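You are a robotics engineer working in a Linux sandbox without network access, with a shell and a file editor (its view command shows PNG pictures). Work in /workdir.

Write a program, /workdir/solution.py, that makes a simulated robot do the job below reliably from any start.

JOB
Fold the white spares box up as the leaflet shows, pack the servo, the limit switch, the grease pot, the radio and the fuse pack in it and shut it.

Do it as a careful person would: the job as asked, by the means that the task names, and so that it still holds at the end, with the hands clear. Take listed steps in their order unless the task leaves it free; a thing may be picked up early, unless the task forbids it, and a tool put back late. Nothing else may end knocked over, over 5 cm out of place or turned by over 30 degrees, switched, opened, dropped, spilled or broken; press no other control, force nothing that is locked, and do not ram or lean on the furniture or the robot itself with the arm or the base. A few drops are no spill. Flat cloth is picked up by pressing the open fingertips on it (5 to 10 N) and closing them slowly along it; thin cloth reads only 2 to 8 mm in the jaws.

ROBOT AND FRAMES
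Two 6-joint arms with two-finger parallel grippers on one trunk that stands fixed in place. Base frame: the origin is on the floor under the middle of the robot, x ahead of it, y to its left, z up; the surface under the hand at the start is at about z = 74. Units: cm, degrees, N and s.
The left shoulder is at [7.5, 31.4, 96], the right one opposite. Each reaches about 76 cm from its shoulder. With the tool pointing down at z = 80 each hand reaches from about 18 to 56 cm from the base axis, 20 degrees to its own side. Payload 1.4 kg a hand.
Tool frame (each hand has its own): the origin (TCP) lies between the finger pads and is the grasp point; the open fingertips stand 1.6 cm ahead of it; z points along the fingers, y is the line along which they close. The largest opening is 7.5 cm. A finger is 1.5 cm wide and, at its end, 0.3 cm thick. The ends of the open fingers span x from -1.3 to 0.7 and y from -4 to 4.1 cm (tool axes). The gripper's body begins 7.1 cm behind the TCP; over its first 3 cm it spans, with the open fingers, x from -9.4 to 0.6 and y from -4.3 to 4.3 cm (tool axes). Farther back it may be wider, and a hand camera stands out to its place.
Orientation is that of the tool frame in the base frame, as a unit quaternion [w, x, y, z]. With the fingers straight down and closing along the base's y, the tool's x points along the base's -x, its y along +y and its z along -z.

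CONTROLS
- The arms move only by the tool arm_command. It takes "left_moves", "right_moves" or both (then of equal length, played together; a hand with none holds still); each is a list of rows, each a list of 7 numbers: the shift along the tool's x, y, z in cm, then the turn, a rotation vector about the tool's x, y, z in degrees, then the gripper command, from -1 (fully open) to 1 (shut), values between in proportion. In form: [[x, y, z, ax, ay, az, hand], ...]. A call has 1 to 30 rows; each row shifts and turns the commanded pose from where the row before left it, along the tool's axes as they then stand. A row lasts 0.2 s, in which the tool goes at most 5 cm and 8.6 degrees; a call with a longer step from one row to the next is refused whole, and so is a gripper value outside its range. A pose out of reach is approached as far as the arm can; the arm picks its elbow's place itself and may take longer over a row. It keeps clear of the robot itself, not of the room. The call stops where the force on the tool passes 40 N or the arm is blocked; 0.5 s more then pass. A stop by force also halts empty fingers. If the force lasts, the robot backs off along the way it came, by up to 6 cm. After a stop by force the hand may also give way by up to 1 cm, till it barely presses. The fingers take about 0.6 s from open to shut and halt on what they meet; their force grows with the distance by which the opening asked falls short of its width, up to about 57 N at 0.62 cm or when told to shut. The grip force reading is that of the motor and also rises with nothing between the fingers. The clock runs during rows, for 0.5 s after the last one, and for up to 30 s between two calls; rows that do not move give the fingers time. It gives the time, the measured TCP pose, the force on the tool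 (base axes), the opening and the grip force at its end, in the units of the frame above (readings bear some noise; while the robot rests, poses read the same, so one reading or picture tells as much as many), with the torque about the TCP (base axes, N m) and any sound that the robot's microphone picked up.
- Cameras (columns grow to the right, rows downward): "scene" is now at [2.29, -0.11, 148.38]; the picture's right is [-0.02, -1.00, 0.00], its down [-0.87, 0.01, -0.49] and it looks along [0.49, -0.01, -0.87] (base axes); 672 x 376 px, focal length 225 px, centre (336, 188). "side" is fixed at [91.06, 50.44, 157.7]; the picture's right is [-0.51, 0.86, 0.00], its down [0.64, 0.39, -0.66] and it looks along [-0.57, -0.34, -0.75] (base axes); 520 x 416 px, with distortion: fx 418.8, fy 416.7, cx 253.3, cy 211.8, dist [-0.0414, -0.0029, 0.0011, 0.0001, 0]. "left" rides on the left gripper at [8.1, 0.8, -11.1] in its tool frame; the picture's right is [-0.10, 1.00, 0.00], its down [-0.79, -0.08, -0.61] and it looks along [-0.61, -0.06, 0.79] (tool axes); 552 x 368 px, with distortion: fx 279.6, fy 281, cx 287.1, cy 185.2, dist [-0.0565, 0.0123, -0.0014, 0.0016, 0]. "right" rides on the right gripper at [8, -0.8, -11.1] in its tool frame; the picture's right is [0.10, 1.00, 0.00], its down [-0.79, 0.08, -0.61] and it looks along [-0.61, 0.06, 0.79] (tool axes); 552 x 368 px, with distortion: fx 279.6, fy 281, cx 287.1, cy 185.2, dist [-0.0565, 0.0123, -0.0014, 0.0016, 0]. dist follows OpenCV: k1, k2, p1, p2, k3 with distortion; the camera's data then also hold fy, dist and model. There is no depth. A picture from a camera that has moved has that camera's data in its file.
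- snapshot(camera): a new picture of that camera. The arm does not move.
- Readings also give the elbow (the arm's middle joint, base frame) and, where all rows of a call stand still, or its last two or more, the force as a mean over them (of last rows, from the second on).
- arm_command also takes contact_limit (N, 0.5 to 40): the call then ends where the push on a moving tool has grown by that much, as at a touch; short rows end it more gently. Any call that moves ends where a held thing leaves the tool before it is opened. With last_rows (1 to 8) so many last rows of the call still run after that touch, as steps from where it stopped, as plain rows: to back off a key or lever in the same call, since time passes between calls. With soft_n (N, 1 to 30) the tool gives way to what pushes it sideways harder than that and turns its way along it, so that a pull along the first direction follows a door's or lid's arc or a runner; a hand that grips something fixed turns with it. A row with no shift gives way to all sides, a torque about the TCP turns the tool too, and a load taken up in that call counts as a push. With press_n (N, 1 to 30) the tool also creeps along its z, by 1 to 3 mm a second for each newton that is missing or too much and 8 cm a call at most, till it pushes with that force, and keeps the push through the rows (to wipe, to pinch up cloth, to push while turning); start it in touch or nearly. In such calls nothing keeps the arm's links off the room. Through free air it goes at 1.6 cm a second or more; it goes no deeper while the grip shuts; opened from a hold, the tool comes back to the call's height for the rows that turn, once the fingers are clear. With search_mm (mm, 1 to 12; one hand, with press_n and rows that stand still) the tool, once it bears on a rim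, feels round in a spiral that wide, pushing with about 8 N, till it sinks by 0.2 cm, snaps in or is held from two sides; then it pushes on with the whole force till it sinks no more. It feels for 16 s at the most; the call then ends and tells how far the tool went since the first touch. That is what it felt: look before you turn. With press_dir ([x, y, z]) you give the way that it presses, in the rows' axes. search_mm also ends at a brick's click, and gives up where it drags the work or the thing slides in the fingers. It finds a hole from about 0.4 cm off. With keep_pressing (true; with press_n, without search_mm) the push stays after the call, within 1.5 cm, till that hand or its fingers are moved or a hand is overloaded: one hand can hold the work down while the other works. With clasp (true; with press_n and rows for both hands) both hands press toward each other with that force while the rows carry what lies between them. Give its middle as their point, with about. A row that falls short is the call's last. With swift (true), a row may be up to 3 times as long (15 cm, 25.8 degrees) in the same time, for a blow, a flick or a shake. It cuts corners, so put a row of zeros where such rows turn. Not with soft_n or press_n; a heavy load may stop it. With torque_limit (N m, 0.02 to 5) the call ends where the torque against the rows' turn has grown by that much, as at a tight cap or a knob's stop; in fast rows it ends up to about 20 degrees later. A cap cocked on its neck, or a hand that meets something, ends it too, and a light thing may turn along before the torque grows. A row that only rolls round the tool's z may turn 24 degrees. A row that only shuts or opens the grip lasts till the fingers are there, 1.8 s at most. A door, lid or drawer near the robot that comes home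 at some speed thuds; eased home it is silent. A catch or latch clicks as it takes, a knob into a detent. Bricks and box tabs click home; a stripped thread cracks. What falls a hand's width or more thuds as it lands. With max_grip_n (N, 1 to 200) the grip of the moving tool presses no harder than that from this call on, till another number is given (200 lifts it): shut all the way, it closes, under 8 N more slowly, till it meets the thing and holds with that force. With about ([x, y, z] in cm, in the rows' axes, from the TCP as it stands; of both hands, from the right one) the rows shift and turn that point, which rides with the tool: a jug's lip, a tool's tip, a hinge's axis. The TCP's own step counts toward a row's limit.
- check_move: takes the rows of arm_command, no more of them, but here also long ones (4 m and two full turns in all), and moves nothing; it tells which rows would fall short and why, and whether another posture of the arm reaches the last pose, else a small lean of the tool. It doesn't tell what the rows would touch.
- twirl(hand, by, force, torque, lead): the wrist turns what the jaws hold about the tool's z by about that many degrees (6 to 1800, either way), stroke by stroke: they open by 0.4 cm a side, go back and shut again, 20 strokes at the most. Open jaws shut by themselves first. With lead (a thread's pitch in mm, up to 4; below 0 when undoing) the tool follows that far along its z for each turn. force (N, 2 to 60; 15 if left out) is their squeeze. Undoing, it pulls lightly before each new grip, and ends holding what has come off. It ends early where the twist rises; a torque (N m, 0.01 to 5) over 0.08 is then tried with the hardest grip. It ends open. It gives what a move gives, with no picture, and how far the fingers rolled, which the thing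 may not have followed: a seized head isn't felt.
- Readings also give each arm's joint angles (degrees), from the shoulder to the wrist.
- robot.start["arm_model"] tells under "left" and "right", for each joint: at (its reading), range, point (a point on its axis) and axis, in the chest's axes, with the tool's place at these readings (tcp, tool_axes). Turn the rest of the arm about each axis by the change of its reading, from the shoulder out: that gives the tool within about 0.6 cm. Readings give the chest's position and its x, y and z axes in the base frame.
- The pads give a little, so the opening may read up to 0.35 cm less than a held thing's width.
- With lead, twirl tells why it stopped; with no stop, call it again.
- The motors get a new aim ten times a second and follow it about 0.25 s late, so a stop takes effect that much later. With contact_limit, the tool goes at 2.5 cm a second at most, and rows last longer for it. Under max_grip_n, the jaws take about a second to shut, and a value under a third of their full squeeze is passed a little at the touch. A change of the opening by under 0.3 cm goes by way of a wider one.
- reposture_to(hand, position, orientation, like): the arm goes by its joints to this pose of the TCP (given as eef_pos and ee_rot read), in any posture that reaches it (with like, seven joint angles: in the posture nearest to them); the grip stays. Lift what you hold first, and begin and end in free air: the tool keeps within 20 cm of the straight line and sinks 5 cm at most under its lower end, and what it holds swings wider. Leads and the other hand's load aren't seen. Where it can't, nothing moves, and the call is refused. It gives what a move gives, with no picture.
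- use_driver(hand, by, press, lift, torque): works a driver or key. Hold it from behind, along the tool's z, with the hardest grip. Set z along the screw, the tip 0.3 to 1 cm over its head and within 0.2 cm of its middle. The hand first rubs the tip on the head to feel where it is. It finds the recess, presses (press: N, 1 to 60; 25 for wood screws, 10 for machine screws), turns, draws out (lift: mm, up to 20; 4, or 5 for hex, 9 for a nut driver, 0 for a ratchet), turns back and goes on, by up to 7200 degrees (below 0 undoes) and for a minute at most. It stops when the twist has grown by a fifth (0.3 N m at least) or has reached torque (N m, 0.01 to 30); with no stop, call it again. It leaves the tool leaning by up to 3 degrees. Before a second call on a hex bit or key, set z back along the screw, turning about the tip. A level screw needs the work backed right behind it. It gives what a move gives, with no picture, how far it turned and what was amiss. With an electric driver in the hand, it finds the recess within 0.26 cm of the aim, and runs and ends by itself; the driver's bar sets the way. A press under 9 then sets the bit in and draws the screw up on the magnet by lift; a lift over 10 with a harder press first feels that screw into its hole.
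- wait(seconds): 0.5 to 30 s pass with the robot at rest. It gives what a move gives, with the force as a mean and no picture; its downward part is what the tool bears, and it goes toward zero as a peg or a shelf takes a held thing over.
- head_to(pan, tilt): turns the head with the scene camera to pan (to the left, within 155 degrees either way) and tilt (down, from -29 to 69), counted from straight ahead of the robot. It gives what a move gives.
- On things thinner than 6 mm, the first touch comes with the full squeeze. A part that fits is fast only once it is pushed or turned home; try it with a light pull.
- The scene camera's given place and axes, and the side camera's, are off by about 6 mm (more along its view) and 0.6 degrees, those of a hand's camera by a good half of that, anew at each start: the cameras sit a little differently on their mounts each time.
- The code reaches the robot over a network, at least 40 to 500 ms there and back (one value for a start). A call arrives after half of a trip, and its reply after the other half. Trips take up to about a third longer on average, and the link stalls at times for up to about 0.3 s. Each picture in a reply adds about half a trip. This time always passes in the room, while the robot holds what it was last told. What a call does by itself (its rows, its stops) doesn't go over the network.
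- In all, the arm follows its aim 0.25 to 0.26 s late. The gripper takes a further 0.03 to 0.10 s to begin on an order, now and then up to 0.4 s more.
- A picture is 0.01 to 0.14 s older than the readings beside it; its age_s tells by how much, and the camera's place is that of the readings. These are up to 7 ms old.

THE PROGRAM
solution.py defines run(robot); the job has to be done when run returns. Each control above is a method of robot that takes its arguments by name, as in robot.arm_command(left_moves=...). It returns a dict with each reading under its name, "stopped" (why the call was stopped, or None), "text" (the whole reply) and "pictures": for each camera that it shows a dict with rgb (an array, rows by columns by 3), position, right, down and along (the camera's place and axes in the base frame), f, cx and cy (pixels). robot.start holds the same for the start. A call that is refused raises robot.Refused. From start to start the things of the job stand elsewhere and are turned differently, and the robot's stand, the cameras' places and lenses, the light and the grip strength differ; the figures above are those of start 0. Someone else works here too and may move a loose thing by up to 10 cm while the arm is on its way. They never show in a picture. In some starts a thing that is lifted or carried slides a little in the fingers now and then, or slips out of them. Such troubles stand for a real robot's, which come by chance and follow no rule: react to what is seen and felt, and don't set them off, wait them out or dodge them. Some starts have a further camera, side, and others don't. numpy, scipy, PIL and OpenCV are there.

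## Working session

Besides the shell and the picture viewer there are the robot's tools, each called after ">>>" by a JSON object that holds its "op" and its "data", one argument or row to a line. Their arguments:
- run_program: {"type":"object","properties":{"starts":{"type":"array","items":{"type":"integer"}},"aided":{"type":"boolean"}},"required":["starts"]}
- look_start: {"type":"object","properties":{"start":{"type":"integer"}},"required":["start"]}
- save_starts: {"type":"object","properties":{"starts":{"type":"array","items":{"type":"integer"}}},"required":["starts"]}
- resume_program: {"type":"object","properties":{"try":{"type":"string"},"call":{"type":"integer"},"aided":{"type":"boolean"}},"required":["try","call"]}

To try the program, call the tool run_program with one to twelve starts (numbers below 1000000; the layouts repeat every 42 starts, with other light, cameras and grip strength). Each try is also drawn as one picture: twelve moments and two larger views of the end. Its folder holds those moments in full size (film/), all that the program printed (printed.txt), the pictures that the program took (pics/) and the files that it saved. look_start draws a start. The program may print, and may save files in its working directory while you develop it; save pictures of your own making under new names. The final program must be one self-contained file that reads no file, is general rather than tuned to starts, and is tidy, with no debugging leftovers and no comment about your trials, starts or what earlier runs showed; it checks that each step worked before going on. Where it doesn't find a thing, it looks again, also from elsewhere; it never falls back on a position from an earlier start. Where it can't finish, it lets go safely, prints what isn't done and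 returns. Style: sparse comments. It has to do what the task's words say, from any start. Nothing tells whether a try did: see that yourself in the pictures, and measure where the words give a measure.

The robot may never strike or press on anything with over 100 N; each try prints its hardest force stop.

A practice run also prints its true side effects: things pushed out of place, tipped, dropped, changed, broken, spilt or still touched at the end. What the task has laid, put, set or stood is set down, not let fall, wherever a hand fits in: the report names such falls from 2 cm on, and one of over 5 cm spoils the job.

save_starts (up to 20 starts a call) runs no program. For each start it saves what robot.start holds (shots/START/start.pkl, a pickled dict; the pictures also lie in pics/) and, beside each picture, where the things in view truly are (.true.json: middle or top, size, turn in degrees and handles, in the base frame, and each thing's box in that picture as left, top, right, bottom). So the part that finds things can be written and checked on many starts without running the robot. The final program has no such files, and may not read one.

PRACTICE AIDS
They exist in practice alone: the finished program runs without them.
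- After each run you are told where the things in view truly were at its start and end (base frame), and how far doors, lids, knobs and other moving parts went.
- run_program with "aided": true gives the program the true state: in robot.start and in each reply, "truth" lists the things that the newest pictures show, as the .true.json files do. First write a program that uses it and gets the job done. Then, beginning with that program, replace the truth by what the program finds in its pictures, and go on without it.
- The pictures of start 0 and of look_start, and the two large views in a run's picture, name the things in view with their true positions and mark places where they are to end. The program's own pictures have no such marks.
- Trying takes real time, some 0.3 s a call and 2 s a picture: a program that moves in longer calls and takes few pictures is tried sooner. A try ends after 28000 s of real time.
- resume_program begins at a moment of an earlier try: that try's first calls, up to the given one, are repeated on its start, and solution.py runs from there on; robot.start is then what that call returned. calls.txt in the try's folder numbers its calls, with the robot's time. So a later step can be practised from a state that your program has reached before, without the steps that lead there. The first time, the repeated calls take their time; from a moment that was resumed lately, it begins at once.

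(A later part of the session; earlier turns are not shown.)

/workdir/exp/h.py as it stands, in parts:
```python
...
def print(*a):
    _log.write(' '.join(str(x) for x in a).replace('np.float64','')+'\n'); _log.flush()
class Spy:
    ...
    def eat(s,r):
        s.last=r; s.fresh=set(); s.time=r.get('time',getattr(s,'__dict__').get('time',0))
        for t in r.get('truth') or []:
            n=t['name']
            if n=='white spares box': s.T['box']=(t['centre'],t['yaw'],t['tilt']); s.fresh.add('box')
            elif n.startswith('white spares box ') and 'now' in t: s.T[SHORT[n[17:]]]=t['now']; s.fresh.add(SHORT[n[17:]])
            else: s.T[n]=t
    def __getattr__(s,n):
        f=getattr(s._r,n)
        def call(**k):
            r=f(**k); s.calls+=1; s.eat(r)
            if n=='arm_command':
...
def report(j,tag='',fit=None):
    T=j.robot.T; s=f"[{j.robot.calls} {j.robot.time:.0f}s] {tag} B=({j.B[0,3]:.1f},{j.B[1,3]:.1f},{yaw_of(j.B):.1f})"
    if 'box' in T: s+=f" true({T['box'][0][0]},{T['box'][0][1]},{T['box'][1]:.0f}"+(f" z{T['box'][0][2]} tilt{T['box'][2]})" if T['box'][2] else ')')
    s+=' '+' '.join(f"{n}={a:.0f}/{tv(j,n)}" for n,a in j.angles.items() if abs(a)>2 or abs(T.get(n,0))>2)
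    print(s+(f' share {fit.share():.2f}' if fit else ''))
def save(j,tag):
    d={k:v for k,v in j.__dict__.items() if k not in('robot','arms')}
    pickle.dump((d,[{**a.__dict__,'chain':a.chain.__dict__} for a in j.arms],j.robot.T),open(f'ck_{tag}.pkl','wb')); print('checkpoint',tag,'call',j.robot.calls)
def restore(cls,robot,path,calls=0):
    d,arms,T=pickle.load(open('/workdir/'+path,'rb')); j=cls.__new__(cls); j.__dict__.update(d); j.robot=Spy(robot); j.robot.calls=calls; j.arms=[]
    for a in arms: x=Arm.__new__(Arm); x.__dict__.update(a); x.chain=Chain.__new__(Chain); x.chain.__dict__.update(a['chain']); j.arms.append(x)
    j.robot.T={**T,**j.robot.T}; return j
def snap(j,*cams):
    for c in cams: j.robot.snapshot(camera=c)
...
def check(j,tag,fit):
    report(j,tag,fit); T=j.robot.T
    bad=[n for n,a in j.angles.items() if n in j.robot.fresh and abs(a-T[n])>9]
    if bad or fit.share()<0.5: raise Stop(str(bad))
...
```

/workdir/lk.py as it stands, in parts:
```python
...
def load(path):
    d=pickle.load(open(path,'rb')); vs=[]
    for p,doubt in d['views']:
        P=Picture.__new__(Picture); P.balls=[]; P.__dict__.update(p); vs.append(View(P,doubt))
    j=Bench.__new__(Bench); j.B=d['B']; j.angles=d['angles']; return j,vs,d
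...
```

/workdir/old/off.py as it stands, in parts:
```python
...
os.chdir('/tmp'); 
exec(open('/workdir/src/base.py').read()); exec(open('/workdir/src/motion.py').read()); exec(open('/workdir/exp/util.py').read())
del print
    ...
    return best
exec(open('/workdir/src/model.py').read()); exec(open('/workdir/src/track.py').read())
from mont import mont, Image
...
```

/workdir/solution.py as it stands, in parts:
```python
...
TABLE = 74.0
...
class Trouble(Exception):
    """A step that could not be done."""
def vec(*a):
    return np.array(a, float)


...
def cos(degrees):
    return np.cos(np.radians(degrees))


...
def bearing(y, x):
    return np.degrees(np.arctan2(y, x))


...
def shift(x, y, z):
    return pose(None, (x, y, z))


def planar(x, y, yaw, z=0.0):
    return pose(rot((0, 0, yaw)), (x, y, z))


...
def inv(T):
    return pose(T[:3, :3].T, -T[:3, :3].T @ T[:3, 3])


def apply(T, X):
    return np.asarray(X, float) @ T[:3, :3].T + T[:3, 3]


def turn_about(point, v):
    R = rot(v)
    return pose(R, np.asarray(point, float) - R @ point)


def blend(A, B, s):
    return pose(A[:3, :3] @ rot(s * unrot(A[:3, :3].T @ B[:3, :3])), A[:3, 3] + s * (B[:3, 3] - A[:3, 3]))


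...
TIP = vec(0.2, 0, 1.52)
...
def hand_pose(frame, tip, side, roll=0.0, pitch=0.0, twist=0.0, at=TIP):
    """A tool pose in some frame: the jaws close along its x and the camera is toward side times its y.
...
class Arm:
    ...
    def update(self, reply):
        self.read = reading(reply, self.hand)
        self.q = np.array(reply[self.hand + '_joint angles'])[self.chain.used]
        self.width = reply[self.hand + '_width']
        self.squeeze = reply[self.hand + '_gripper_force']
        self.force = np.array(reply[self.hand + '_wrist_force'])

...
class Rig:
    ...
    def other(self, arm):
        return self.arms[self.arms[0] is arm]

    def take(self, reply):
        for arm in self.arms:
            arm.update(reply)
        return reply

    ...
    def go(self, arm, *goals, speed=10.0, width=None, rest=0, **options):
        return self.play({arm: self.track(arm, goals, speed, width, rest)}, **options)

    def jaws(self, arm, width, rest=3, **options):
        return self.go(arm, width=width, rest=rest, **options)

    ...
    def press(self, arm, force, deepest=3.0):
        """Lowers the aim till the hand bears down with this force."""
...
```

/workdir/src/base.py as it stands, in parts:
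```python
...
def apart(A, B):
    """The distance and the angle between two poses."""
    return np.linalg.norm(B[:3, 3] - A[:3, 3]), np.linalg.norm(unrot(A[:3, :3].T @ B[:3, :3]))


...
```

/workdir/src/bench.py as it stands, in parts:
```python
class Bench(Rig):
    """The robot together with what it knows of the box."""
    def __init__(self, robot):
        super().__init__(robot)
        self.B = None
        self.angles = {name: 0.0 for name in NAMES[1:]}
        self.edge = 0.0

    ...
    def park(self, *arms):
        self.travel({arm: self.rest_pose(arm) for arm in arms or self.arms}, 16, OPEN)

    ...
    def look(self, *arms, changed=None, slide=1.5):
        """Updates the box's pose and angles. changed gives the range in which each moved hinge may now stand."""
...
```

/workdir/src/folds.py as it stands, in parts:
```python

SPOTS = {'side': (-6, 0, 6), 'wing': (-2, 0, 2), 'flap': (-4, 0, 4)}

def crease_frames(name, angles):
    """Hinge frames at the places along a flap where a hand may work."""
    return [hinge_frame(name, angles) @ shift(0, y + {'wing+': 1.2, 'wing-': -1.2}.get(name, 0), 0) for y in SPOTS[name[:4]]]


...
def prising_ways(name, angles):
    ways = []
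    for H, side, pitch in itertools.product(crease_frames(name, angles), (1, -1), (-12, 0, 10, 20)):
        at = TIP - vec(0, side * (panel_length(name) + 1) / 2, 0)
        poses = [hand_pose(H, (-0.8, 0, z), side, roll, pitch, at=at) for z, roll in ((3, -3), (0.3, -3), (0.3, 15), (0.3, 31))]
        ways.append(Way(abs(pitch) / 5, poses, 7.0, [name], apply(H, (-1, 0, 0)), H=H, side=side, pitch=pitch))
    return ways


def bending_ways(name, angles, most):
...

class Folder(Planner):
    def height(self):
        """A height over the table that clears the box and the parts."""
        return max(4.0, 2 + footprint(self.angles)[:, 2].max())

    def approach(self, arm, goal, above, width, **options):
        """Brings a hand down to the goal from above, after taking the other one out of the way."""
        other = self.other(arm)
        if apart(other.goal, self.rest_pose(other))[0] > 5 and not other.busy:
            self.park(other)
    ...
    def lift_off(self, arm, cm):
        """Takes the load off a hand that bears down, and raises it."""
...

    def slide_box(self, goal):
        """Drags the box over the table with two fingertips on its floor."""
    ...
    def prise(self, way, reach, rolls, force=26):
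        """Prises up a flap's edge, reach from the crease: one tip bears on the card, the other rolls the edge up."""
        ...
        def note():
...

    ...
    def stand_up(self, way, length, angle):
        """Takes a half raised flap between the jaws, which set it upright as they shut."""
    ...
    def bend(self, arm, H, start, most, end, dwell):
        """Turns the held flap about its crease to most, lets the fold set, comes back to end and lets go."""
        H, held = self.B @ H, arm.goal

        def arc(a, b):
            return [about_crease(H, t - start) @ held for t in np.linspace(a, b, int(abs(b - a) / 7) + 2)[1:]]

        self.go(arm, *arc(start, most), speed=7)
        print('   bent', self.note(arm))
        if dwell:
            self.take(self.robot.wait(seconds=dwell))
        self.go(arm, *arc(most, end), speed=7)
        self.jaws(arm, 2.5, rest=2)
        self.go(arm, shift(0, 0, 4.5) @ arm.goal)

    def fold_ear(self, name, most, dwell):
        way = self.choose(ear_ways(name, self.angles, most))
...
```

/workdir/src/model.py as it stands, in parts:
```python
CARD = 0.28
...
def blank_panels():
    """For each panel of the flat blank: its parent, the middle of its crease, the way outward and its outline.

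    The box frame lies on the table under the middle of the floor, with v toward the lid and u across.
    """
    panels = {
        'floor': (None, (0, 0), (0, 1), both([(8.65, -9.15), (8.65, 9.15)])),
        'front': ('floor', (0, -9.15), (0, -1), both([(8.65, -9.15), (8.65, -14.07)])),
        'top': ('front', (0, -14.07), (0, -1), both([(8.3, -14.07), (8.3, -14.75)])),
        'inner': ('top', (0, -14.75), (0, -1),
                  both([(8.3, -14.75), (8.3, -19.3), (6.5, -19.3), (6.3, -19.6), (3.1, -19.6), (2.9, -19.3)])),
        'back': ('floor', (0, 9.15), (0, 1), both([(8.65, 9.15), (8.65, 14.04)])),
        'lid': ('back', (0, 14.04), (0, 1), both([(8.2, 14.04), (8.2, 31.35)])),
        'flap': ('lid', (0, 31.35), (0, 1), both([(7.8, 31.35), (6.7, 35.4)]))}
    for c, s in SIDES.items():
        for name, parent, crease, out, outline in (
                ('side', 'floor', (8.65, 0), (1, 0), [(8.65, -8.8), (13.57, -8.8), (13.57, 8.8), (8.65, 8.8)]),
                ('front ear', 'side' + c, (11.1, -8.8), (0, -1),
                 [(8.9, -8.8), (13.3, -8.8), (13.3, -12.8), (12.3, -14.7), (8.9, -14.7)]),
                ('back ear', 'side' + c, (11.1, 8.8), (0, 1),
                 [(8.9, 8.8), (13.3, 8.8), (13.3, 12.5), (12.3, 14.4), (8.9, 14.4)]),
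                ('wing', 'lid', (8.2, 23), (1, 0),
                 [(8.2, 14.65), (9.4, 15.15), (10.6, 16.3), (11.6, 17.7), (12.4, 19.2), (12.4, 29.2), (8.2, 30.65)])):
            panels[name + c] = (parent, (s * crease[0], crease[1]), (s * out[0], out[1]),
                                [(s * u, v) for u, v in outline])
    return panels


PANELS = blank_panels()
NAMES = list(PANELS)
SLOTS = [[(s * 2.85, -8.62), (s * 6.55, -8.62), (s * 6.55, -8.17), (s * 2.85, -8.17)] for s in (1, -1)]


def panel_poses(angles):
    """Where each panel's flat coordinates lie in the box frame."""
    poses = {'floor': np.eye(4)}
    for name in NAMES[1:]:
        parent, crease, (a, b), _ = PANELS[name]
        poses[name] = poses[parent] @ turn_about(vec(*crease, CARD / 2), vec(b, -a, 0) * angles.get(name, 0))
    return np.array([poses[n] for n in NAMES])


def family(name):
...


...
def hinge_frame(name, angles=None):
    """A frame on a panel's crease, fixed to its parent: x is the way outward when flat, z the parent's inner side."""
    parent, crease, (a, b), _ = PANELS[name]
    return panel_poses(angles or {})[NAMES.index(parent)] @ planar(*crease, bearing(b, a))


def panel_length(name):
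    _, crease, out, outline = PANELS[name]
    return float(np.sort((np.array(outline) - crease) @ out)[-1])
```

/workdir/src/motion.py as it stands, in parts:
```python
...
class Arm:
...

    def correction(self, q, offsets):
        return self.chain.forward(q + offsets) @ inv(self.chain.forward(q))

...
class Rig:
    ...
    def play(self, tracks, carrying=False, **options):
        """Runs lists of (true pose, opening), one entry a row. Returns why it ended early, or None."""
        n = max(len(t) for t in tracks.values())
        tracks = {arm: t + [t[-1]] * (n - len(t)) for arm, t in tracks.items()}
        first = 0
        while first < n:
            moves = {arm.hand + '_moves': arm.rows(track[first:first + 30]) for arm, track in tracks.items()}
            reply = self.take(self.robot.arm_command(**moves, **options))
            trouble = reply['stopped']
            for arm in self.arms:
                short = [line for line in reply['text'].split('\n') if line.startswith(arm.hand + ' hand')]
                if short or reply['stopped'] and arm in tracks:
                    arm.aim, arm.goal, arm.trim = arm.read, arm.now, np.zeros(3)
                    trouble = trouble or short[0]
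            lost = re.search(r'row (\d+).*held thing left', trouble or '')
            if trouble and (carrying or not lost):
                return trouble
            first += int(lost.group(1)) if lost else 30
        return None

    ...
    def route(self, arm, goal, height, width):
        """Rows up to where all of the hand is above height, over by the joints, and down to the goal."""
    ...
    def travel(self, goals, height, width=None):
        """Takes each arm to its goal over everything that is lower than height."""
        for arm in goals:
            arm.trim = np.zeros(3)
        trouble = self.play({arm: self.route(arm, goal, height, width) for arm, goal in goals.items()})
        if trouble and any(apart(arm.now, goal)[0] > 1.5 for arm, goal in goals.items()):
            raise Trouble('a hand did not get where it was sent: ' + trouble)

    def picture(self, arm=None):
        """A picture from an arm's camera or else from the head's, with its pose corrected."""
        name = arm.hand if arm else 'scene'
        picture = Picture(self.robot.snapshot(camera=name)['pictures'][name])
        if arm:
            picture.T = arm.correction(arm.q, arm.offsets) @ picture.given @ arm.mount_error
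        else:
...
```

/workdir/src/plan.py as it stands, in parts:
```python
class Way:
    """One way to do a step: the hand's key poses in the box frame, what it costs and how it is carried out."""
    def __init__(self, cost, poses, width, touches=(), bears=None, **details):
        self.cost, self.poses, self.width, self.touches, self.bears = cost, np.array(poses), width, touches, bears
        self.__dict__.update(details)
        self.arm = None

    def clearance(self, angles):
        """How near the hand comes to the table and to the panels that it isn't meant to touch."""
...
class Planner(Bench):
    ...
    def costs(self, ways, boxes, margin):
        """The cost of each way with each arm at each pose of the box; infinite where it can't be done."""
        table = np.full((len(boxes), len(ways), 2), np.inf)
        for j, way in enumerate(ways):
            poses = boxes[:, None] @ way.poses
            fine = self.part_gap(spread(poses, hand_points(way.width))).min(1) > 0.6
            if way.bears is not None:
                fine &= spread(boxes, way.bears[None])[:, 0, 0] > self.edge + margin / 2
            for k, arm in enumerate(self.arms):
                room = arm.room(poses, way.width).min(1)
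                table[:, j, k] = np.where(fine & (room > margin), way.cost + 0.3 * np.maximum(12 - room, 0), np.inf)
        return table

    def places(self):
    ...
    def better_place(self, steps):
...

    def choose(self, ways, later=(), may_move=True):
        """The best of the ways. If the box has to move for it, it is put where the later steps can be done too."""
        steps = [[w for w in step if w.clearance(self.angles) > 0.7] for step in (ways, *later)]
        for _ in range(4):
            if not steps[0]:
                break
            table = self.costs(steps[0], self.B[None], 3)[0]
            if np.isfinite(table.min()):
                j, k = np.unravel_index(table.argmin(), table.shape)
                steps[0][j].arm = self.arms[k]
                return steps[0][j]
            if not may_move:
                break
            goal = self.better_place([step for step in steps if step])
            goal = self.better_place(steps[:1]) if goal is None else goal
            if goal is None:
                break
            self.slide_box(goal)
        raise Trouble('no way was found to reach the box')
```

View /workdir/runs/026_start13/film.png

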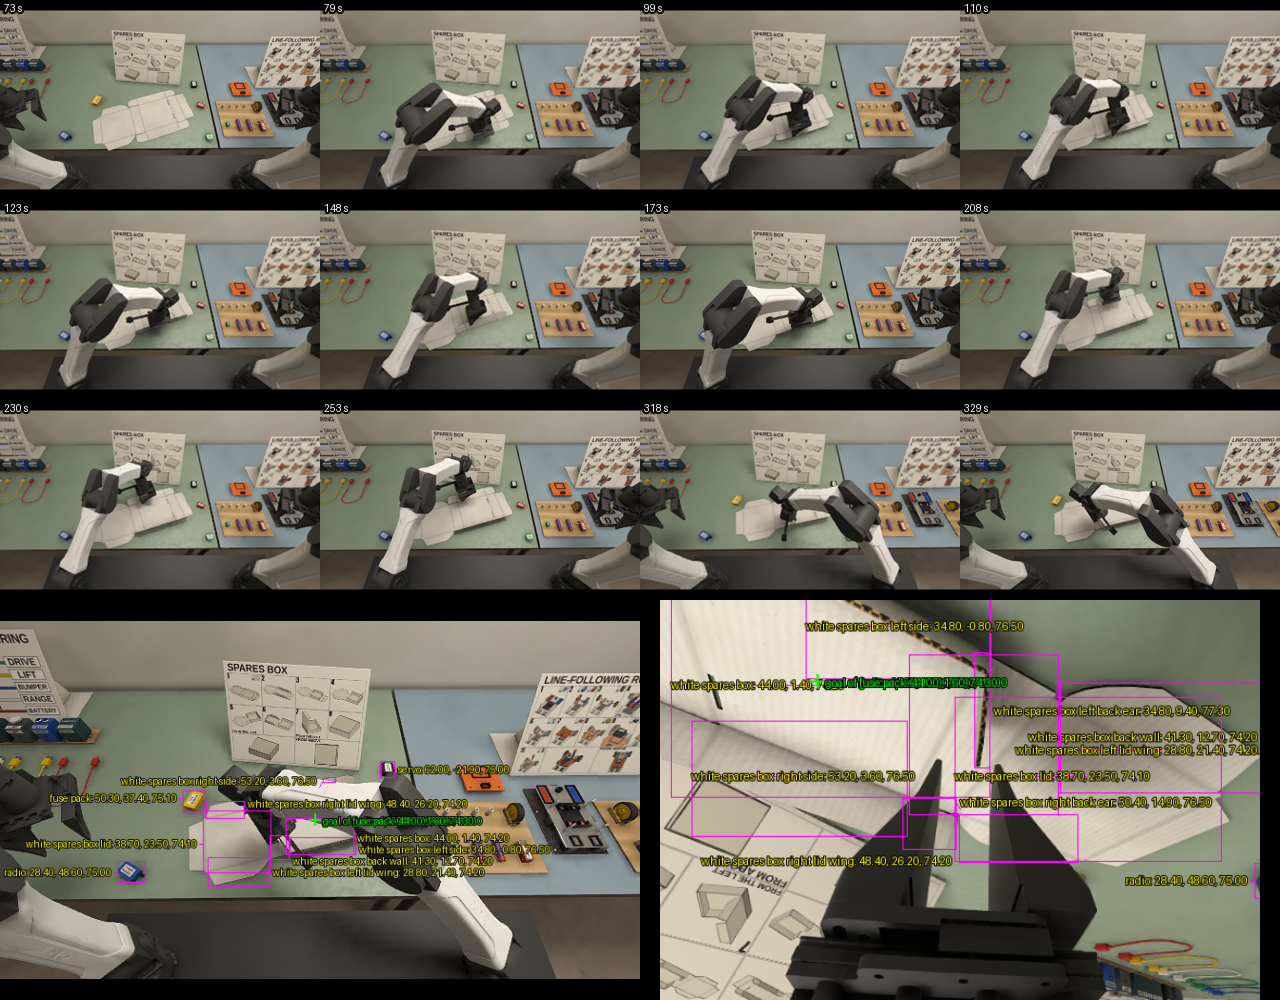

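```bash
cd /workdir && cat > exp/e15.py <<'E'
@guarded
def run(robot):
    j=restore(Folder,robot,'runs/026_start13/ck_walls.pkl',157); L,R=j.arms
    check(j,'again',j.look(L,changed={'side+':(50,100),'side-':(50,100)},slide=2.5))
    for n,d in(('back ear-',3),('back ear+',3),('front ear-',3),('front ear+',3)):
        j.watch=(n,); report(j,n,j.fold_ear(n,120,d))
    j.park()
    report(j,'parked',j.look())
    save(j,'ears')
E
./b2 exp/e15.py
```

```text
(no output)
```

>>> {"op": "resume_program", "data": {
  "try": "runs/026_start13",
  "call": 157,
  "aided": true
}}

```text
start 13: the program ran to its end; ended at 298 s after 2 calls; force stops 0; side effects: none; picture: runs/027_start13/film.png
truly, at the start (base frame, cm): white spares box middle [41.7, 1.5, 74.1], turned 18.0 degrees; servo middle [62.0, -21.9, 75.0], turned 0.0 degrees; white spares box inside top [41.7, 1.7, 74.3], turned 18.0 degrees; limit switch middle [46.9, -24.4, 74.9], turned -113.0 degrees; grease pot middle [27.3, -25.6, 75.2], turned -82.0 degrees; radio middle [28.4, 48.6, 75.0], turned -118.0 degrees; fuse pack middle [50.3, 37.4, 75.1], turned 163.0 degrees; white spares box left front ear middle [34.8, -13.0, 74.1], turned to -0.0 degrees (shut 90.0, open 0.0); white spares box wall top middle [46.1, -12.2, 74.1], turned to -0.0 degrees (shut 90.0, open 0.0); white spares box inner wall middle [47.0, -14.8, 74.1], turned to 0.0 degrees (shut 90.0, open 0.0); white spares box front wall middle [45.3, -9.5, 74.1], turned to -0.0 degrees (shut 90.0, open 0.0); white spares box left side middle [31.2, -1.8, 74.1], turned to 0.0 degrees (shut 90.0, open 0.0); line sensor middle [34.0, -36.5, 75.8], turned -90.0 degrees; long spacer middle [45.0, -36.4, 76.3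], turned -90.0 degrees; white spares box lid flap middle [31.6, 33.3, 74.1], turned to 0.0 degrees (shut 90.0, open 0.0); white spares box right front ear middle [55.9, -6.3, 74.1], turned to -0.0 degrees (shut 90.0, open 0.0)
truly, at the end (base frame, cm): white spares box middle [38.3, 1.6, 74.1], turned 14.0 degrees; servo middle [62.0, -21.9, 75.0], turned 0.0 degrees; white spares box inside top [38.3, 1.7, 74.3], turned 14.0 degrees; limit switch middle [46.9, -24.4, 74.9], turned -113.0 degrees; grease pot middle [27.3, -25.6, 75.2], turned -82.0 degrees; radio middle [28.4, 48.6, 75.0], turned -118.0 degrees; fuse pack middle [50.3, 37.4, 75.1], turned 163.0 degrees; white spares box right side middle [48.8, 4.2, 75.3], turned to 27.2 degrees (shut 90.0, open 0.0); white spares box right back ear middle [46.0, 15.4, 75.3], turned to 0.7 degrees (shut 90.0, open 0.0); white spares box back wall middle [35.5, 12.8, 74.2], turned to 0.0 degrees (shut 90.0, open 0.0); white spares box right front ear middle [51.6, -7.2, 75.3], turned to 0.2 degrees (shut 90.0, open 0.0); white spares box left side middle [29.1, -0.7, 76.5], turned to 69.4 degrees (shut 90.0, open 0.0); white spares box right lid wing middle [42.6, 26.4, 74.2], turned to 0.2 degrees (shut 90.0, open 0.0); white spares box left back ear middle [26.3, 10.5, 76.4], turned to 0.2 degrees (shut 90.0, open 0.0); white spares box front wall middle [41.1, -9.7, 74.2], turned to 0.1 degrees (shut 90.0, open 0.0); white spares box lid middle [32.9, 23.6, 74.2], turned to -0.0 degrees (shut 90.0, open 0.0)
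truly, parts that move: white spares box left front ear turns from 90 (shut) to 0 (open) degrees: -0 at the start, -0 to -0 on the way, -0 at the end; white spares box wall top turns from 90 (shut) to 0 (open) degrees: -0 at the start, -0 to -0 on the way, -0 at the end; white spares box inner wall turns from 90 (shut) to 0 (open) degrees: 0 at the start, 0 to 0 on the way, 0 at the end; white spares box front wall turns from 90 (shut) to 0 (open) degrees: -0 at the start, -0 to 0.8 on the way, 0.1 at the end; white spares box left side turns from 90 (shut) to 0 (open) degrees: 0 at the start, 0 to 119.7 on the way, 69.4 at the end; white spares box lid flap turns from 90 (shut) to 0 (open) degrees: 0 at the start, 0 to 0 on the way, 0 at the end; white spares box right front ear turns from 90 (shut) to 0 (open) degrees: -0 at the start, -0 to 0.4 on the way, 0.2 at the end; white spares box left back ear turns from 90 (shut) to 0 (open) degrees: 0 at the start, 0 to 0.2 on the way, 0.2 at the end
```

```bash
cd /workdir && cp -r src old/src_026 && python3 - <<'E'
import re
p='src/model.py'; s=open(p).read()
s=s.replace("""        'top': ('front', (0, -14.07)""","""        'roll': ('front', (0, -14.07)""").replace("""'inner': ('top', (0, -14.75)""","""'inner': ('roll', (0, -14.75)""")
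s=s.replace('''NAMES = list(PANELS)
''','''NAMES = list(PANELS)
HINGES = [name for name in NAMES if name not in ('floor', 'inner')]
''')
s=s.replace('''    """Where each panel's flat coordinates lie in the box frame."""
    poses = {'floor': np.eye(4)}
    for name in NAMES[1:]:
        parent, crease, (a, b), _ = PANELS[name]
        poses[name] = poses[parent] @ turn_about(vec(*crease, CARD / 2), vec(b, -a, 0) * angles.get(name, 0))
''','''    """Where each panel's flat coordinates lie in the box frame. The roll-over's two creases share its angle."""
    poses = {'floor': np.eye(4)}
    for name in NAMES[1:]:
        parent, crease, (a, b), _ = PANELS[name]
        angle = angles.get('roll', 0) / 2 if name in ('roll', 'inner') else angles.get(name, 0)
        poses[name] = poses[parent] @ turn_about(vec(*crease, CARD / 2), vec(b, -a, 0) * angle)
''')
s=s.replace('''    return panel_poses(angles or {})[NAMES.index(parent)] @ planar(*crease, bearing(b, a))
''','''    return panel_poses(angles or {})[NAMES.index(parent)] @ planar(*crease, bearing(b, a)) @ shift(0.34 * (name == 'roll'), 0, 0)
''')
s=s.replace('''    return float(np.sort((np.array(outline) - crease) @ out)[-1])''','''    return 4.89 if name == 'roll' else float(((np.array(outline) - crease) @ out).max())''')
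open(p,'w').write(s)
p='src/bench.py'; s=open(p).read()
s=s.replace("{name: 0.0 for name in NAMES[1:]}","{name: 0.0 for name in HINGES}")
open(p,'w').write(s)

p='src/plan.py'; s=open(p).read()
s=s.replace('''        self.__dict__.update(details)
        self.arm = None
''','''        self.arm = self.only = None
        self.__dict__.update(details)
''')
s=s.replace('''            for k, arm in enumerate(self.arms):
                room = arm.room(poses, way.width).min(1)
                table[:, j, k] = np.where(fine & (room > margin), way.cost + 0.3 * np.maximum(12 - room, 0), np.inf)
''','''            for k, arm in enumerate(self.arms):
                if way.only in (None, arm):
                    room = arm.room(poses, way.width).min(1)
                    table[:, j, k] = np.where(fine & (room > margin), way.cost + 0.3 * np.maximum(12 - room, 0), np.inf)
''')
i=s.index('    def choose(')
s=s[:i]+'''    def choose(self, *steps, later=(), may_move=True):
        """The best way for each step. If the box has to move for them, it is put where the later steps can be done too."""
        steps, later = ([[w for w in step if w.clearance(self.angles) > 0.7] for step in s] for s in (steps, later))
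        for _ in range(4 if all(steps) else 0):
            tables = [self.costs(ways, self.B[None], 3)[0] for ways in steps]
            if all(np.isfinite(table.min()) for table in tables):
                best = []
                for ways, table in zip(steps, tables):
                    j, k = np.unravel_index(table.argmin(), table.shape)
                    ways[j].arm = self.arms[k]
                    best.append(ways[j])
                return best if len(best) > 1 else best[0]
            if not may_move:
                break
            goal = self.better_place(steps + [step for step in later if step])
            goal = self.better_place(steps) if goal is None else goal
            if goal is None:
                break
            self.slide_box(goal)
        raise Trouble('no way was found to reach the box')
'''
open(p,'w').write(s)

p='src/folds.py'; s=open(p).read()
s=s.replace("'flap': (-4, 0, 4)}","'flap': (-4, 0, 4), 'roll': (-2, 0, 2)}")
s=s.replace("poses, 7.0, [name], apply(H, (-1, 0, 0))","poses, 7.0, family(name), apply(H, (-1, 0, 0))")
s=s.replace('''class Folder(Planner):
''','''def jaw_pose(frame, inner, outer, y, side, pitch):
    """The pose and opening that put the two fingertips at these (x, z) of a frame."""
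    (a, b), (c, d) = inner, outer
    return hand_pose(frame, ((a + c) / 2, y, (b + d) / 2), side, bearing(d - b, c - a), pitch), float(np.hypot(c - a, d - b))


def holding_ways(arm):
    """Shut jaws bear on the floor, leaning away from the front."""
    H = hinge_frame('front')
    ways = []
    for x, y, side, pitch in itertools.product((-12, -14), (-3, 0, 3), (1, -1), (0, 14, 26)):
        T = hand_pose(H, (x, y, CARD), side, 20, pitch)
        ways.append(Way(pitch / 12 + abs(y) / 6 - x / 4, [T, shift(0, 0, 7) @ T], 0.0, only=arm, bears=T[:3, 3]))
    return ways


def carried(grip, front, lean):
    """Where a hand that holds the upright roll-over goes, to raise the front wall and lean the roll-over inward."""
    inner = NAMES.index('inner')
    return panel_poses({'front': front, 'roll': 90 + lean - front})[inner] @ inv(panel_poses({'roll': 90})[inner]) @ grip


def lifting_ways(arm, angles):
    ways = []
    for H, side, pitch in itertools.product(crease_frames('roll', {}), (1, -1), (-12, 0, 12, 24)):
        poses = [hand_pose(H, tip, side, 0, pitch) for tip in ((2.5, 0, 0.4), (2.5, 0, 3.5), (0, 0, 2.7))]
        poses += [shift(0, 0, up) @ carried(poses[2], front, 10) for front, up in ((50, 0), (100, 0), (100, 4))]
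        ways.append(Way(abs(pitch) / 12, poses, 3.0, family('front'), H[:3, 3], only=arm, H=H, side=side, pitch=pitch))
    return ways


TUCK = [((5.5, 6.6), (8.5, 3.6)), ((-2.7, 6.6), (0.3, 3.6)), ((-3.4, 4.8), (0.2, 3.3)), ((-2.6, 2.6), (0.2, 2.6)),
        ((-0.9, 2.2), (0.2, 2.2))]


def tucking_ways(arm):
    H = hinge_frame('front')
    ways = []
    for y, side, pitch in itertools.product((-2, 0, 2), (1, -1), (-12, 0, 12, 24)):
        path = [jaw_pose(H, *tips, y, side, pitch) for tips in TUCK]
        poses = [T for T, _ in path] + [shift(0, 0, 6) @ path[k][0] for k in (0, -1)]
        ways.append(Way(abs(pitch) / 12 + abs(y) / 4, poses, 4.2, family('front') + ['front ear+', 'front ear-'], only=arm, path=path))
    return ways


class Folder(Planner):
''')
s=s.rstrip('\n')+'''

    def raise_flap(self, name, most, enough, dwell=5):
        """Folds up a flap that lies on the table, till it rests at enough degrees."""
        for _ in range(7):
            angle = self.angles[name]
            if angle >= enough:
                return
            if angle < 11:
                self.prise_flap(name, [bending_ways(name, self.angles, most)])
                continue
            way = self.choose(bending_ways(name, self.angles, most))
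            if self.stand_up(way, panel_length(name), angle) and way.arm.width < 0.35:
                self.bend(way.arm, way.H, 90, most, 85, dwell)
            else:
                self.let_go(way.arm)
            self.look(way.arm, changed={name: (0, 120)}, slide=2.5)
        raise Trouble(f'the {name} did not fold up')

    def prise_flap(self, name, later):
        angle = self.angles[name]
        way = self.choose(prising_ways(name, self.angles), later=later)
        self.prise(way, panel_length(name) * cos(angle), (23, 32) if angle < 3 else (32,))
        self.look(way.arm, changed={name: (0, 50)})

    def let_go(self, arm, width=2.5, rise=4.5):
        self.jaws(arm, width, rest=2)
        self.go(arm, shift(0, 0, rise) @ arm.goal)

    def front_arm(self):
        return self.arms[int(self.B[1, 1] > 0)]

    def hold_down(self, way, force=14):
        self.approach(way.arm, shift(0, 0, 0.4) @ self.B @ way.poses[0], 1.5, 0.0)
        self.press(way.arm, force)
        way.arm.busy = True

    def release(self, arm):
        self.lift_off(arm, 7)
        arm.busy = False

    def lift_front(self, way):
        """Sets the roll-over upright and draws the front wall up by it."""
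        arm = way.arm
        if self.stand_up(way, panel_length('roll'), self.angles['roll']) and arm.width < 0.35:
            print('   stood', self.note(arm))
            grip = inv(self.B) @ arm.goal
            for part in ((0, 25, 50), (50, 75, 100)):
                self.go(arm, *[self.B @ carried(grip, a, a / 10) for a in np.linspace(part[0], part[-1], 6)[1:]], speed=5)
                print('   carried', self.note(arm))
            self.take(self.robot.wait(seconds=4))
        else:
            print('   missed', self.note(arm))
        self.let_go(arm, 4.0, 4)
        self.look(arm, changed={'front': (0, 100), 'roll': (-20, 90), 'front ear+': (50, 100), 'front ear-': (50, 100)})

    def tuck_roll(self, way):
        """One fingertip backs the front wall while the other folds the roll-over down; then the jaws press it home."""
        arm, path = way.arm, [(self.B @ T, width) for T, width in way.path]
        self.approach(arm, path[0][0], 2, path[0][1])
        for a, b in zip(path, path[1:]):
            for s in (0.5, 1):
                self.go(arm, (blend(a[0], b[0], s), a[1] + s * (b[1] - a[1])), speed=3)
                print('   tuck', self.note(arm), apply(inv(self.B @ hinge_frame('front')) @ arm.now, TIP), self.robot.last['text'][-90:].replace('\\n',' '))
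            snap(self, arm.hand)
        self.jaws(arm, 0, rest=5, max_grip_n=25)
        print('   shut', self.note(arm), self.robot.last['text'])
        self.let_go(arm, 3.0, 5)
'''
s=s.replace('''        self.jaws(arm, 2.5, rest=2)
        self.go(arm, shift(0, 0, 4.5) @ arm.goal)

    def fold_ear''','''        self.let_go(arm)

    def fold_ear''')
open(p,'w').write(s)

p='exp/h.py'; s=open(p).read()
s=s.replace("""            else: s.T[n]=t
""","""            else: s.T[n]=t
        if 'top' in s.T and 'inner' in s.T:
            s.T['roll']=s.T['top']+s.T['inner']
            if {'top','inner'}&s.fresh: s.fresh.add('roll')
""")
s+='''
def sync(j):
    """after a resume: take the state from the truth"""
    for a in j.arms: a.update(j.robot.last)
    fresh=set()
    for c in ('scene','left','right'): j.robot.snapshot(camera=c); fresh|=j.robot.fresh
    T=j.robot.T; j.angles={n:float(T.get(n,0)) if n in fresh else j.angles.get(n,0.0) for n in HINGES}
    j.B=planar(T['box'][0][0]-0.9,T['box'][0][1],T['box'][1],TABLE)
    j.look(slide=2.5)
_look=Bench.look
def _look2(j,*a,**k):
    f=_look(j,*a,**k); report(j,'look '+' '.join(x.hand for x in a)+' '+','.join(k.get('changed') or ()),f); return f
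Bench.look=_look2
'''
open(p,'w').write(s)
E
cat > exp/e15.py <<'E'
@guarded
def run(robot):
    j=restore(Folder,robot,'runs/026_start13/ck_walls.pkl',157); L,R=j.arms
    sync(j)
    for n in ('side-','side+'): j.watch=(n,); j.raise_flap(n,122,60)
    for n in ('back ear-','back ear+','front ear-','front ear+'):
        j.watch=(n,); j.fold_ear(n,120,3)
    save(j,'ears')
    j.watch=('front','top','inner')
    W=j.front_arm(); Hd=j.other(W)
    for k in range(3):
        if j.angles['roll']<11: j.prise_flap('roll',[lifting_ways(W,j.angles),holding_ways(Hd),tucking_ways(W)])
    save(j,'prised')
    lift,hold,tuck=j.choose(lifting_ways(W,j.angles),holding_ways(Hd),tucking_ways(W))
    j.hold_down(hold)
    j.watch=('front','top','inner','front ear-','front ear+','side-','side+')
    j.lift_front(lift)
    save(j,'lifted')
    j.tuck_roll(tuck)
    j.release(Hd)
    j.look(W,changed={'front':(40,110),'roll':(40,190),'side+':(60,100),'side-':(60,100)})
    save(j,'front')
E
./b2 exp/e15.py && cat > /tmp/t.py <<'E'
import sys,os,pickle,time; os.chdir('/tmp'); sys.path.insert(0,'/workdir')
import solution as S; from solution import *
import builtins; print=builtins.print
import __main__
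class Rb: 
    start=pickle.load(open('/workdir/shots/13/start.pkl','rb')); Refused=Exception
j=restore(Folder,Rb,'runs/026_start13/ck_walls.pkl',157)
j.angles={n:0 for n in HINGES}
for c in '+-': j.angles.update({'side'+c:70,'front ear'+c:67,'back ear'+c:67})
W=j.front_arm(); print(W.hand)
for name,ways in (('prise',prising_ways('roll',j.angles)),('lift',lifting_ways(W,j.angles)),('hold',holding_ways(j.other(W))),('tuck',tucking_ways(W))):
    ok=[w for w in ways if w.clearance(j.angles)>0.7]
    t=j.costs(ok,j.B[None],3)[0]
    print(name,len(ways),len(ok),np.isfinite(t).sum(0), t.min())
E
python3 /tmp/t.py
```

```text
right
prise 24 4 [0 2] 2.0
lift 24 20 [0 6] 1.0
hold 36 19 [8 0] 3.5
tuck 24 24 [0 7] 1.0
```

>>> {"op": "resume_program", "data": {
  "try": "runs/026_start13",
  "call": 157,
  "aided": true
}}

```text
start 13: the program ran to its end; ended at 394 s after 74 calls; force stops 0; side effects: none; picture: runs/028_start13/film.png
truly, at the start (base frame, cm): white spares box middle [41.7, 1.5, 74.1], turned 18.0 degrees; servo middle [62.0, -21.9, 75.0], turned 0.0 degrees; white spares box inside top [41.7, 1.7, 74.3], turned 18.0 degrees; limit switch middle [46.9, -24.4, 74.9], turned -113.0 degrees; grease pot middle [27.3, -25.6, 75.2], turned -82.0 degrees; radio middle [28.4, 48.6, 75.0], turned -118.0 degrees; fuse pack middle [50.3, 37.4, 75.1], turned 163.0 degrees; white spares box left front ear middle [34.8, -13.0, 74.1], turned to -0.0 degrees (shut 90.0, open 0.0); white spares box wall top middle [46.1, -12.2, 74.1], turned to -0.0 degrees (shut 90.0, open 0.0); white spares box inner wall middle [47.0, -14.8, 74.1], turned to 0.0 degrees (shut 90.0, open 0.0); white spares box front wall middle [45.3, -9.5, 74.1],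 turned to -0.0 degrees (shut 90.0, open 0.0); white spares box left side middle [31.2, -1.8, 74.1], turned to 0.0 degrees (shut 90.0, open 0.0); line sensor middle [34.0, -36.5, 75.8], turned -90.0 degrees; long spacer middle [45.0, -36.4, 76.3], turned -90.0 degrees; white spares box lid flap middle [31.6, 33.3, 74.1], turned to 0.0 degrees (shut 90.0, open 0.0); white spares box right front ear middle [55.9, -6.3, 74.1], turned to -0.0 degrees (shut 90.0, open 0.0)
truly, at the end (base frame, cm): white spares box middle [44.9, 0.8, 74.1], turned 10.0 degrees; servo middle [62.0, -21.9, 75.0], turned 0.0 degrees; white spares box inside top [44.8, 0.9, 74.3], turned 10.0 degrees; limit switch middle [46.9, -24.4, 74.9], turned -113.0 degrees; grease pot middle [27.3, -25.6, 75.2], turned -82.0 degrees; radio middle [28.4, 48.6, 75.0], turned -118.0 degrees; fuse pack middle [50.3, 37.4, 75.1], turned 163.0 degrees; white spares box back wall middle [42.9, 12.2, 74.2], turned to 0.0 degrees (shut 90.0, open 0.0); white spares box right side middle [55.6, 2.6, 75.3], turned to 26.8 degrees (shut 90.0, open 0.0); white spares box right back ear middle [53.5, 14.0, 75.3], turned to 0.6 degrees (shut 90.0, open 0.0); white spares box left side middle [35.4, -0.9, 76.4], turned to 68.4 degrees (shut 90.0, open 0.0); white spares box left back ear middle [33.5, 10.5, 76.4], turned to 0.1 degrees (shut 90.0, open 0.0); white spares box lid middle [41.0, 23.2, 74.2], turned to -0.0 degrees (shut 90.0, open 0.0); white spares box front wall middle [46.9, -10.7, 74.2], turned to 0.1 degrees (shut 90.0, open 0.0); white spares box right front ear middle [57.6, -8.9, 75.3], turned to -0.0 degrees (shut 90.0, open 0.0); white spares box right lid wing middle [50.9, 25.2, 74.2],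 turned to 0.2 degrees (shut 90.0, open 0.0)
truly, parts that move: white spares box left front ear turns from 90 (shut) to 0 (open) degrees: -0 at the start, -0 to -0 on the way, -0 at the end; white spares box wall top turns from 90 (shut) to 0 (open) degrees: -0 at the start, -0.2 to -0 on the way, -0.1 at the end; white spares box inner wall turns from 90 (shut) to 0 (open) degrees: 0 at the start, 0 to 0 on the way, 0 at the end; white spares box front wall turns from 90 (shut) to 0 (open) degrees: -0 at the start, -0 to 1.1 on the way, 0.1 at the end; white spares box left side turns from 90 (shut) to 0 (open) degrees: 0 at the start, 0 to 69.4 on the way, 68.4 at the end; white spares box lid flap turns from 90 (shut) to 0 (open) degrees: 0 at the start, 0 to 0 on the way, 0 at the end; white spares box right front ear turns from 90 (shut) to 0 (open) degrees: -0 at the start, -0 to 0.2 on the way, -0 at the end; white spares box right side turns from 90 (shut) to 0 (open) degrees: 27.2 at the start, 26.8 to 27.2 on the way, 26.8 at the end
```

```bash
cd /workdir && ./show
```

```text
/workdir/runs/028_start13
[161 297s] look   B=(37.3,1.6,14.3) true(38.3,1.6,14) side+=27/27 side-=69/69 share 0.72
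[171 311s] look left side+ B=(39.8,1.8,12.7) true(40.7,1.7,12) side+=27/27 side-=69/69 share 0.80
[181 325s] look left side+ B=(39.4,1.2,10.9) true(40.3,1.2,10) side+=27/27 side-=69/69 share 0.80
[191 338s] look left side+ B=(40.0,1.0,11.0) true(41.0,0.9,11) side+=26/27 side-=68/68 share 0.84
[201 352s] look left side+ B=(40.9,0.9,11.4) true(41.9,0.8,11) side+=26/27 side-=68/68 share 0.86
[211 366s] look left side+ B=(42.4,0.8,11.2) true(43.3,0.7,11) side+=26/27 side-=67/68 share 0.84
[221 380s] look left side+ B=(44.0,0.9,10.6) true(44.9,0.8,10) side+=25/27 side-=67/68 share 0.82
[231 393s] look left side+ B=(44.0,0.9,10.5) true(44.9,0.8,10) side+=24/27 side-=67/68 share 0.81
STOP Trouble the side+ did not fold up
```

View /workdir/v/a.png

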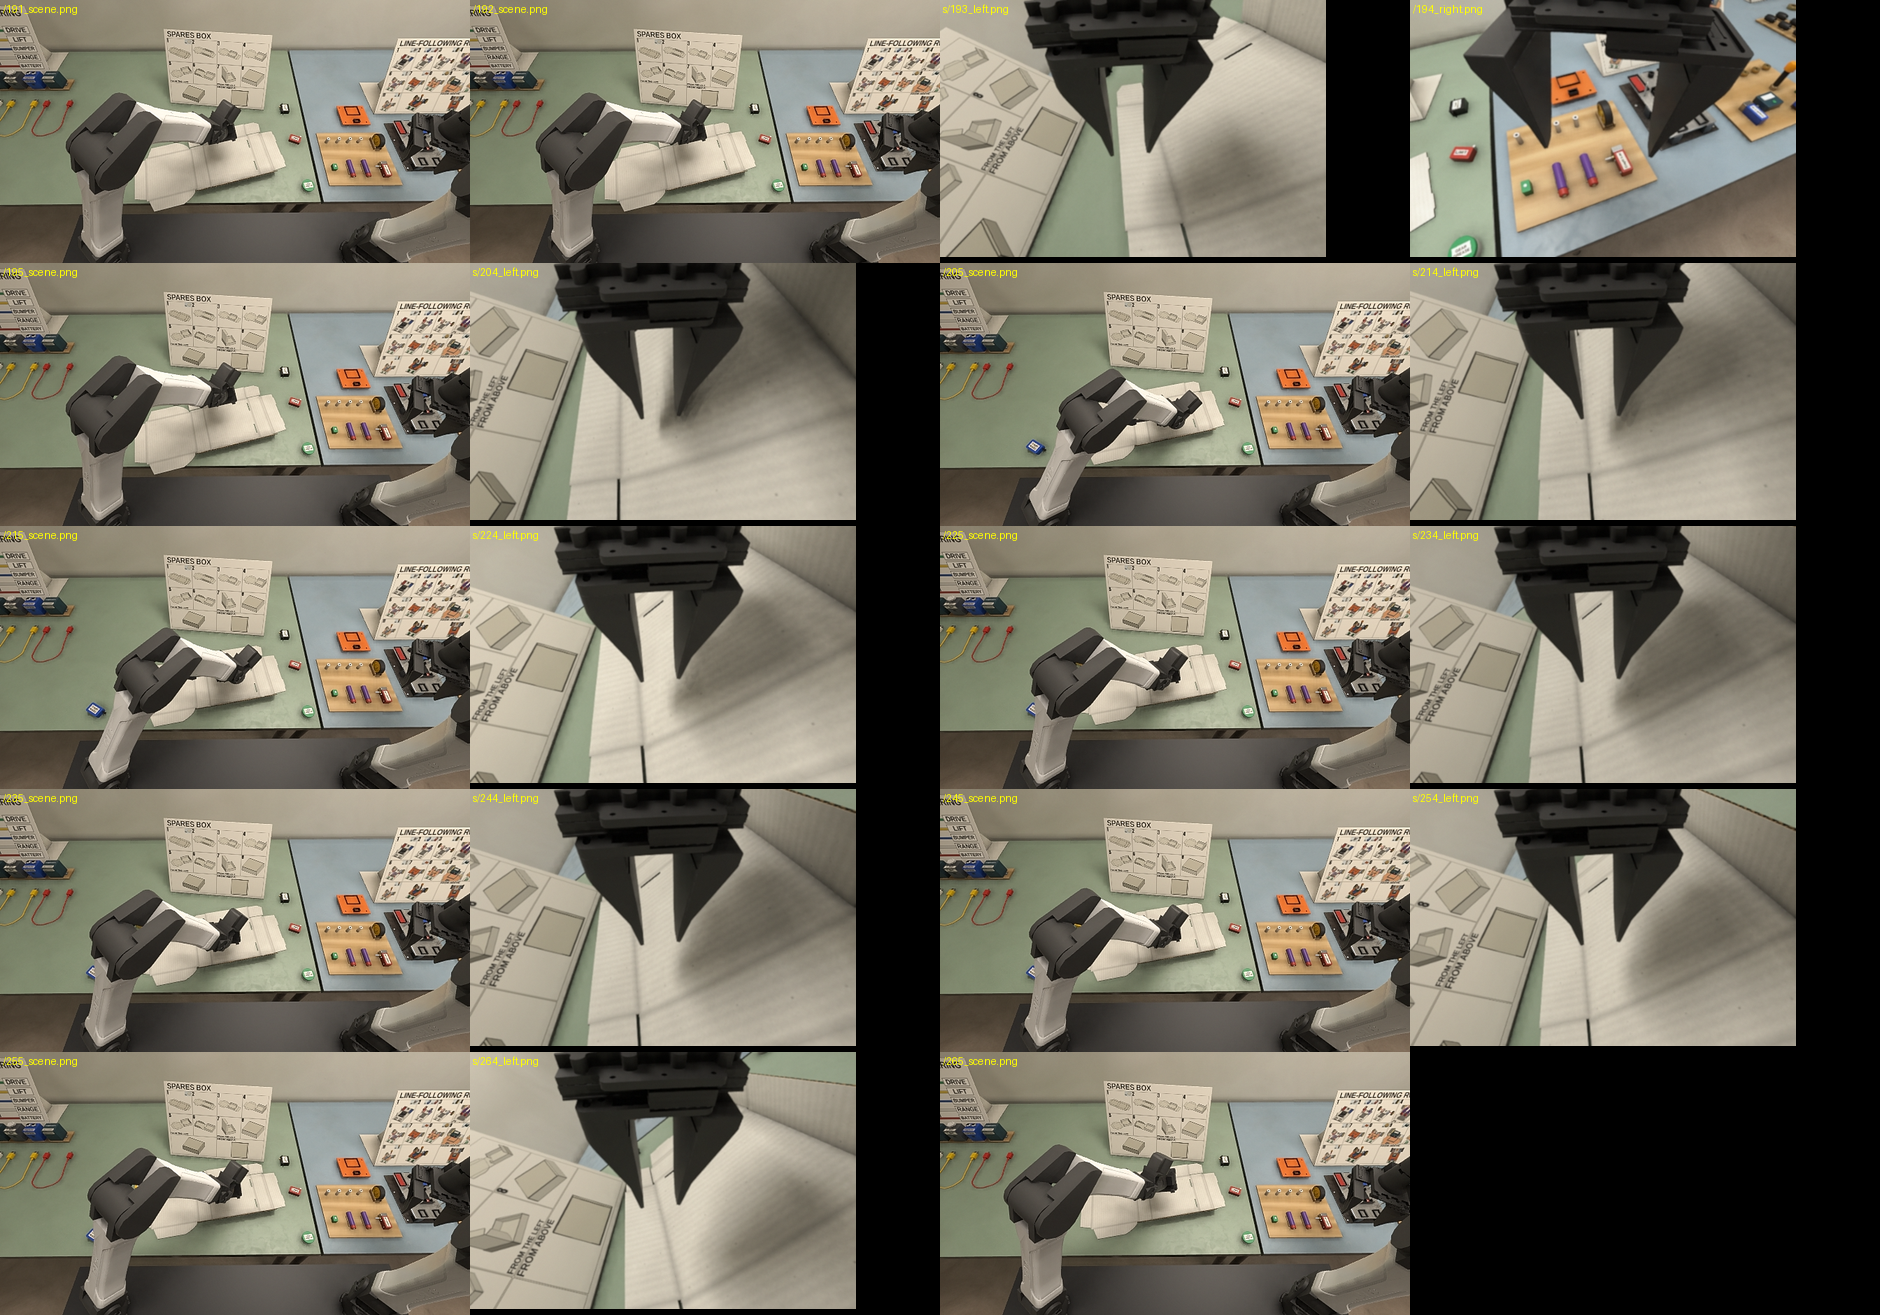

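```bash
cd /workdir && python3 - <<'E'
p='src/motion.py'; s=open(p).read()
s=s.replace('''    def correction(self, q, offsets):''','''    def start_afresh(self):
        self.aim, self.goal, self.trim = self.read, self.now, np.zeros(3)

    def correction(self, q, offsets):''')
s=s.replace('''                    arm.aim, arm.goal, arm.trim = arm.read, arm.now, np.zeros(3)
''','''                    arm.start_afresh()
''')
s=s.replace('''        for arm in goals:
            arm.trim = np.zeros(3)
        trouble = self.play({arm: self.route(arm, goal, height, width) for arm, goal in goals.items()})
        if trouble and any(apart(arm.now, goal)[0] > 1.5 for arm, goal in goals.items()):
            raise Trouble('a hand did not get where it was sent: ' + trouble)
''','''        for arm in goals:
            arm.trim = np.zeros(3)
        for _ in range(3):
            self.play({arm: self.route(arm, goal, height, width) for arm, goal in goals.items()})
            goals = {arm: goal for arm, goal in goals.items() if (np.array(apart(arm.now, goal)) > (1.8, 5)).any()}
            if not goals:
                return
            for arm in goals:
                print('   !! off', arm.hand, apart(arm.now, goals[arm]))
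                arm.start_afresh()
        raise Trouble('a hand did not get where it was sent')
''')
open(p,'w').write(s)
p='exp/h.py'; s=open(p).read()
s=s.replace("""    for a in j.arms: a.update(j.robot.last)
""","""    for a in j.arms:
        a.update(j.robot.last); d=apart(a.aim,a.read); print('aim-read',a.hand,np.array(d))
        if d[0]>1.5 or d[1]>3: a.start_afresh()
""")
open(p,'w').write(s)
E
./b2 exp/e15.py
```

```text
(no output)
```

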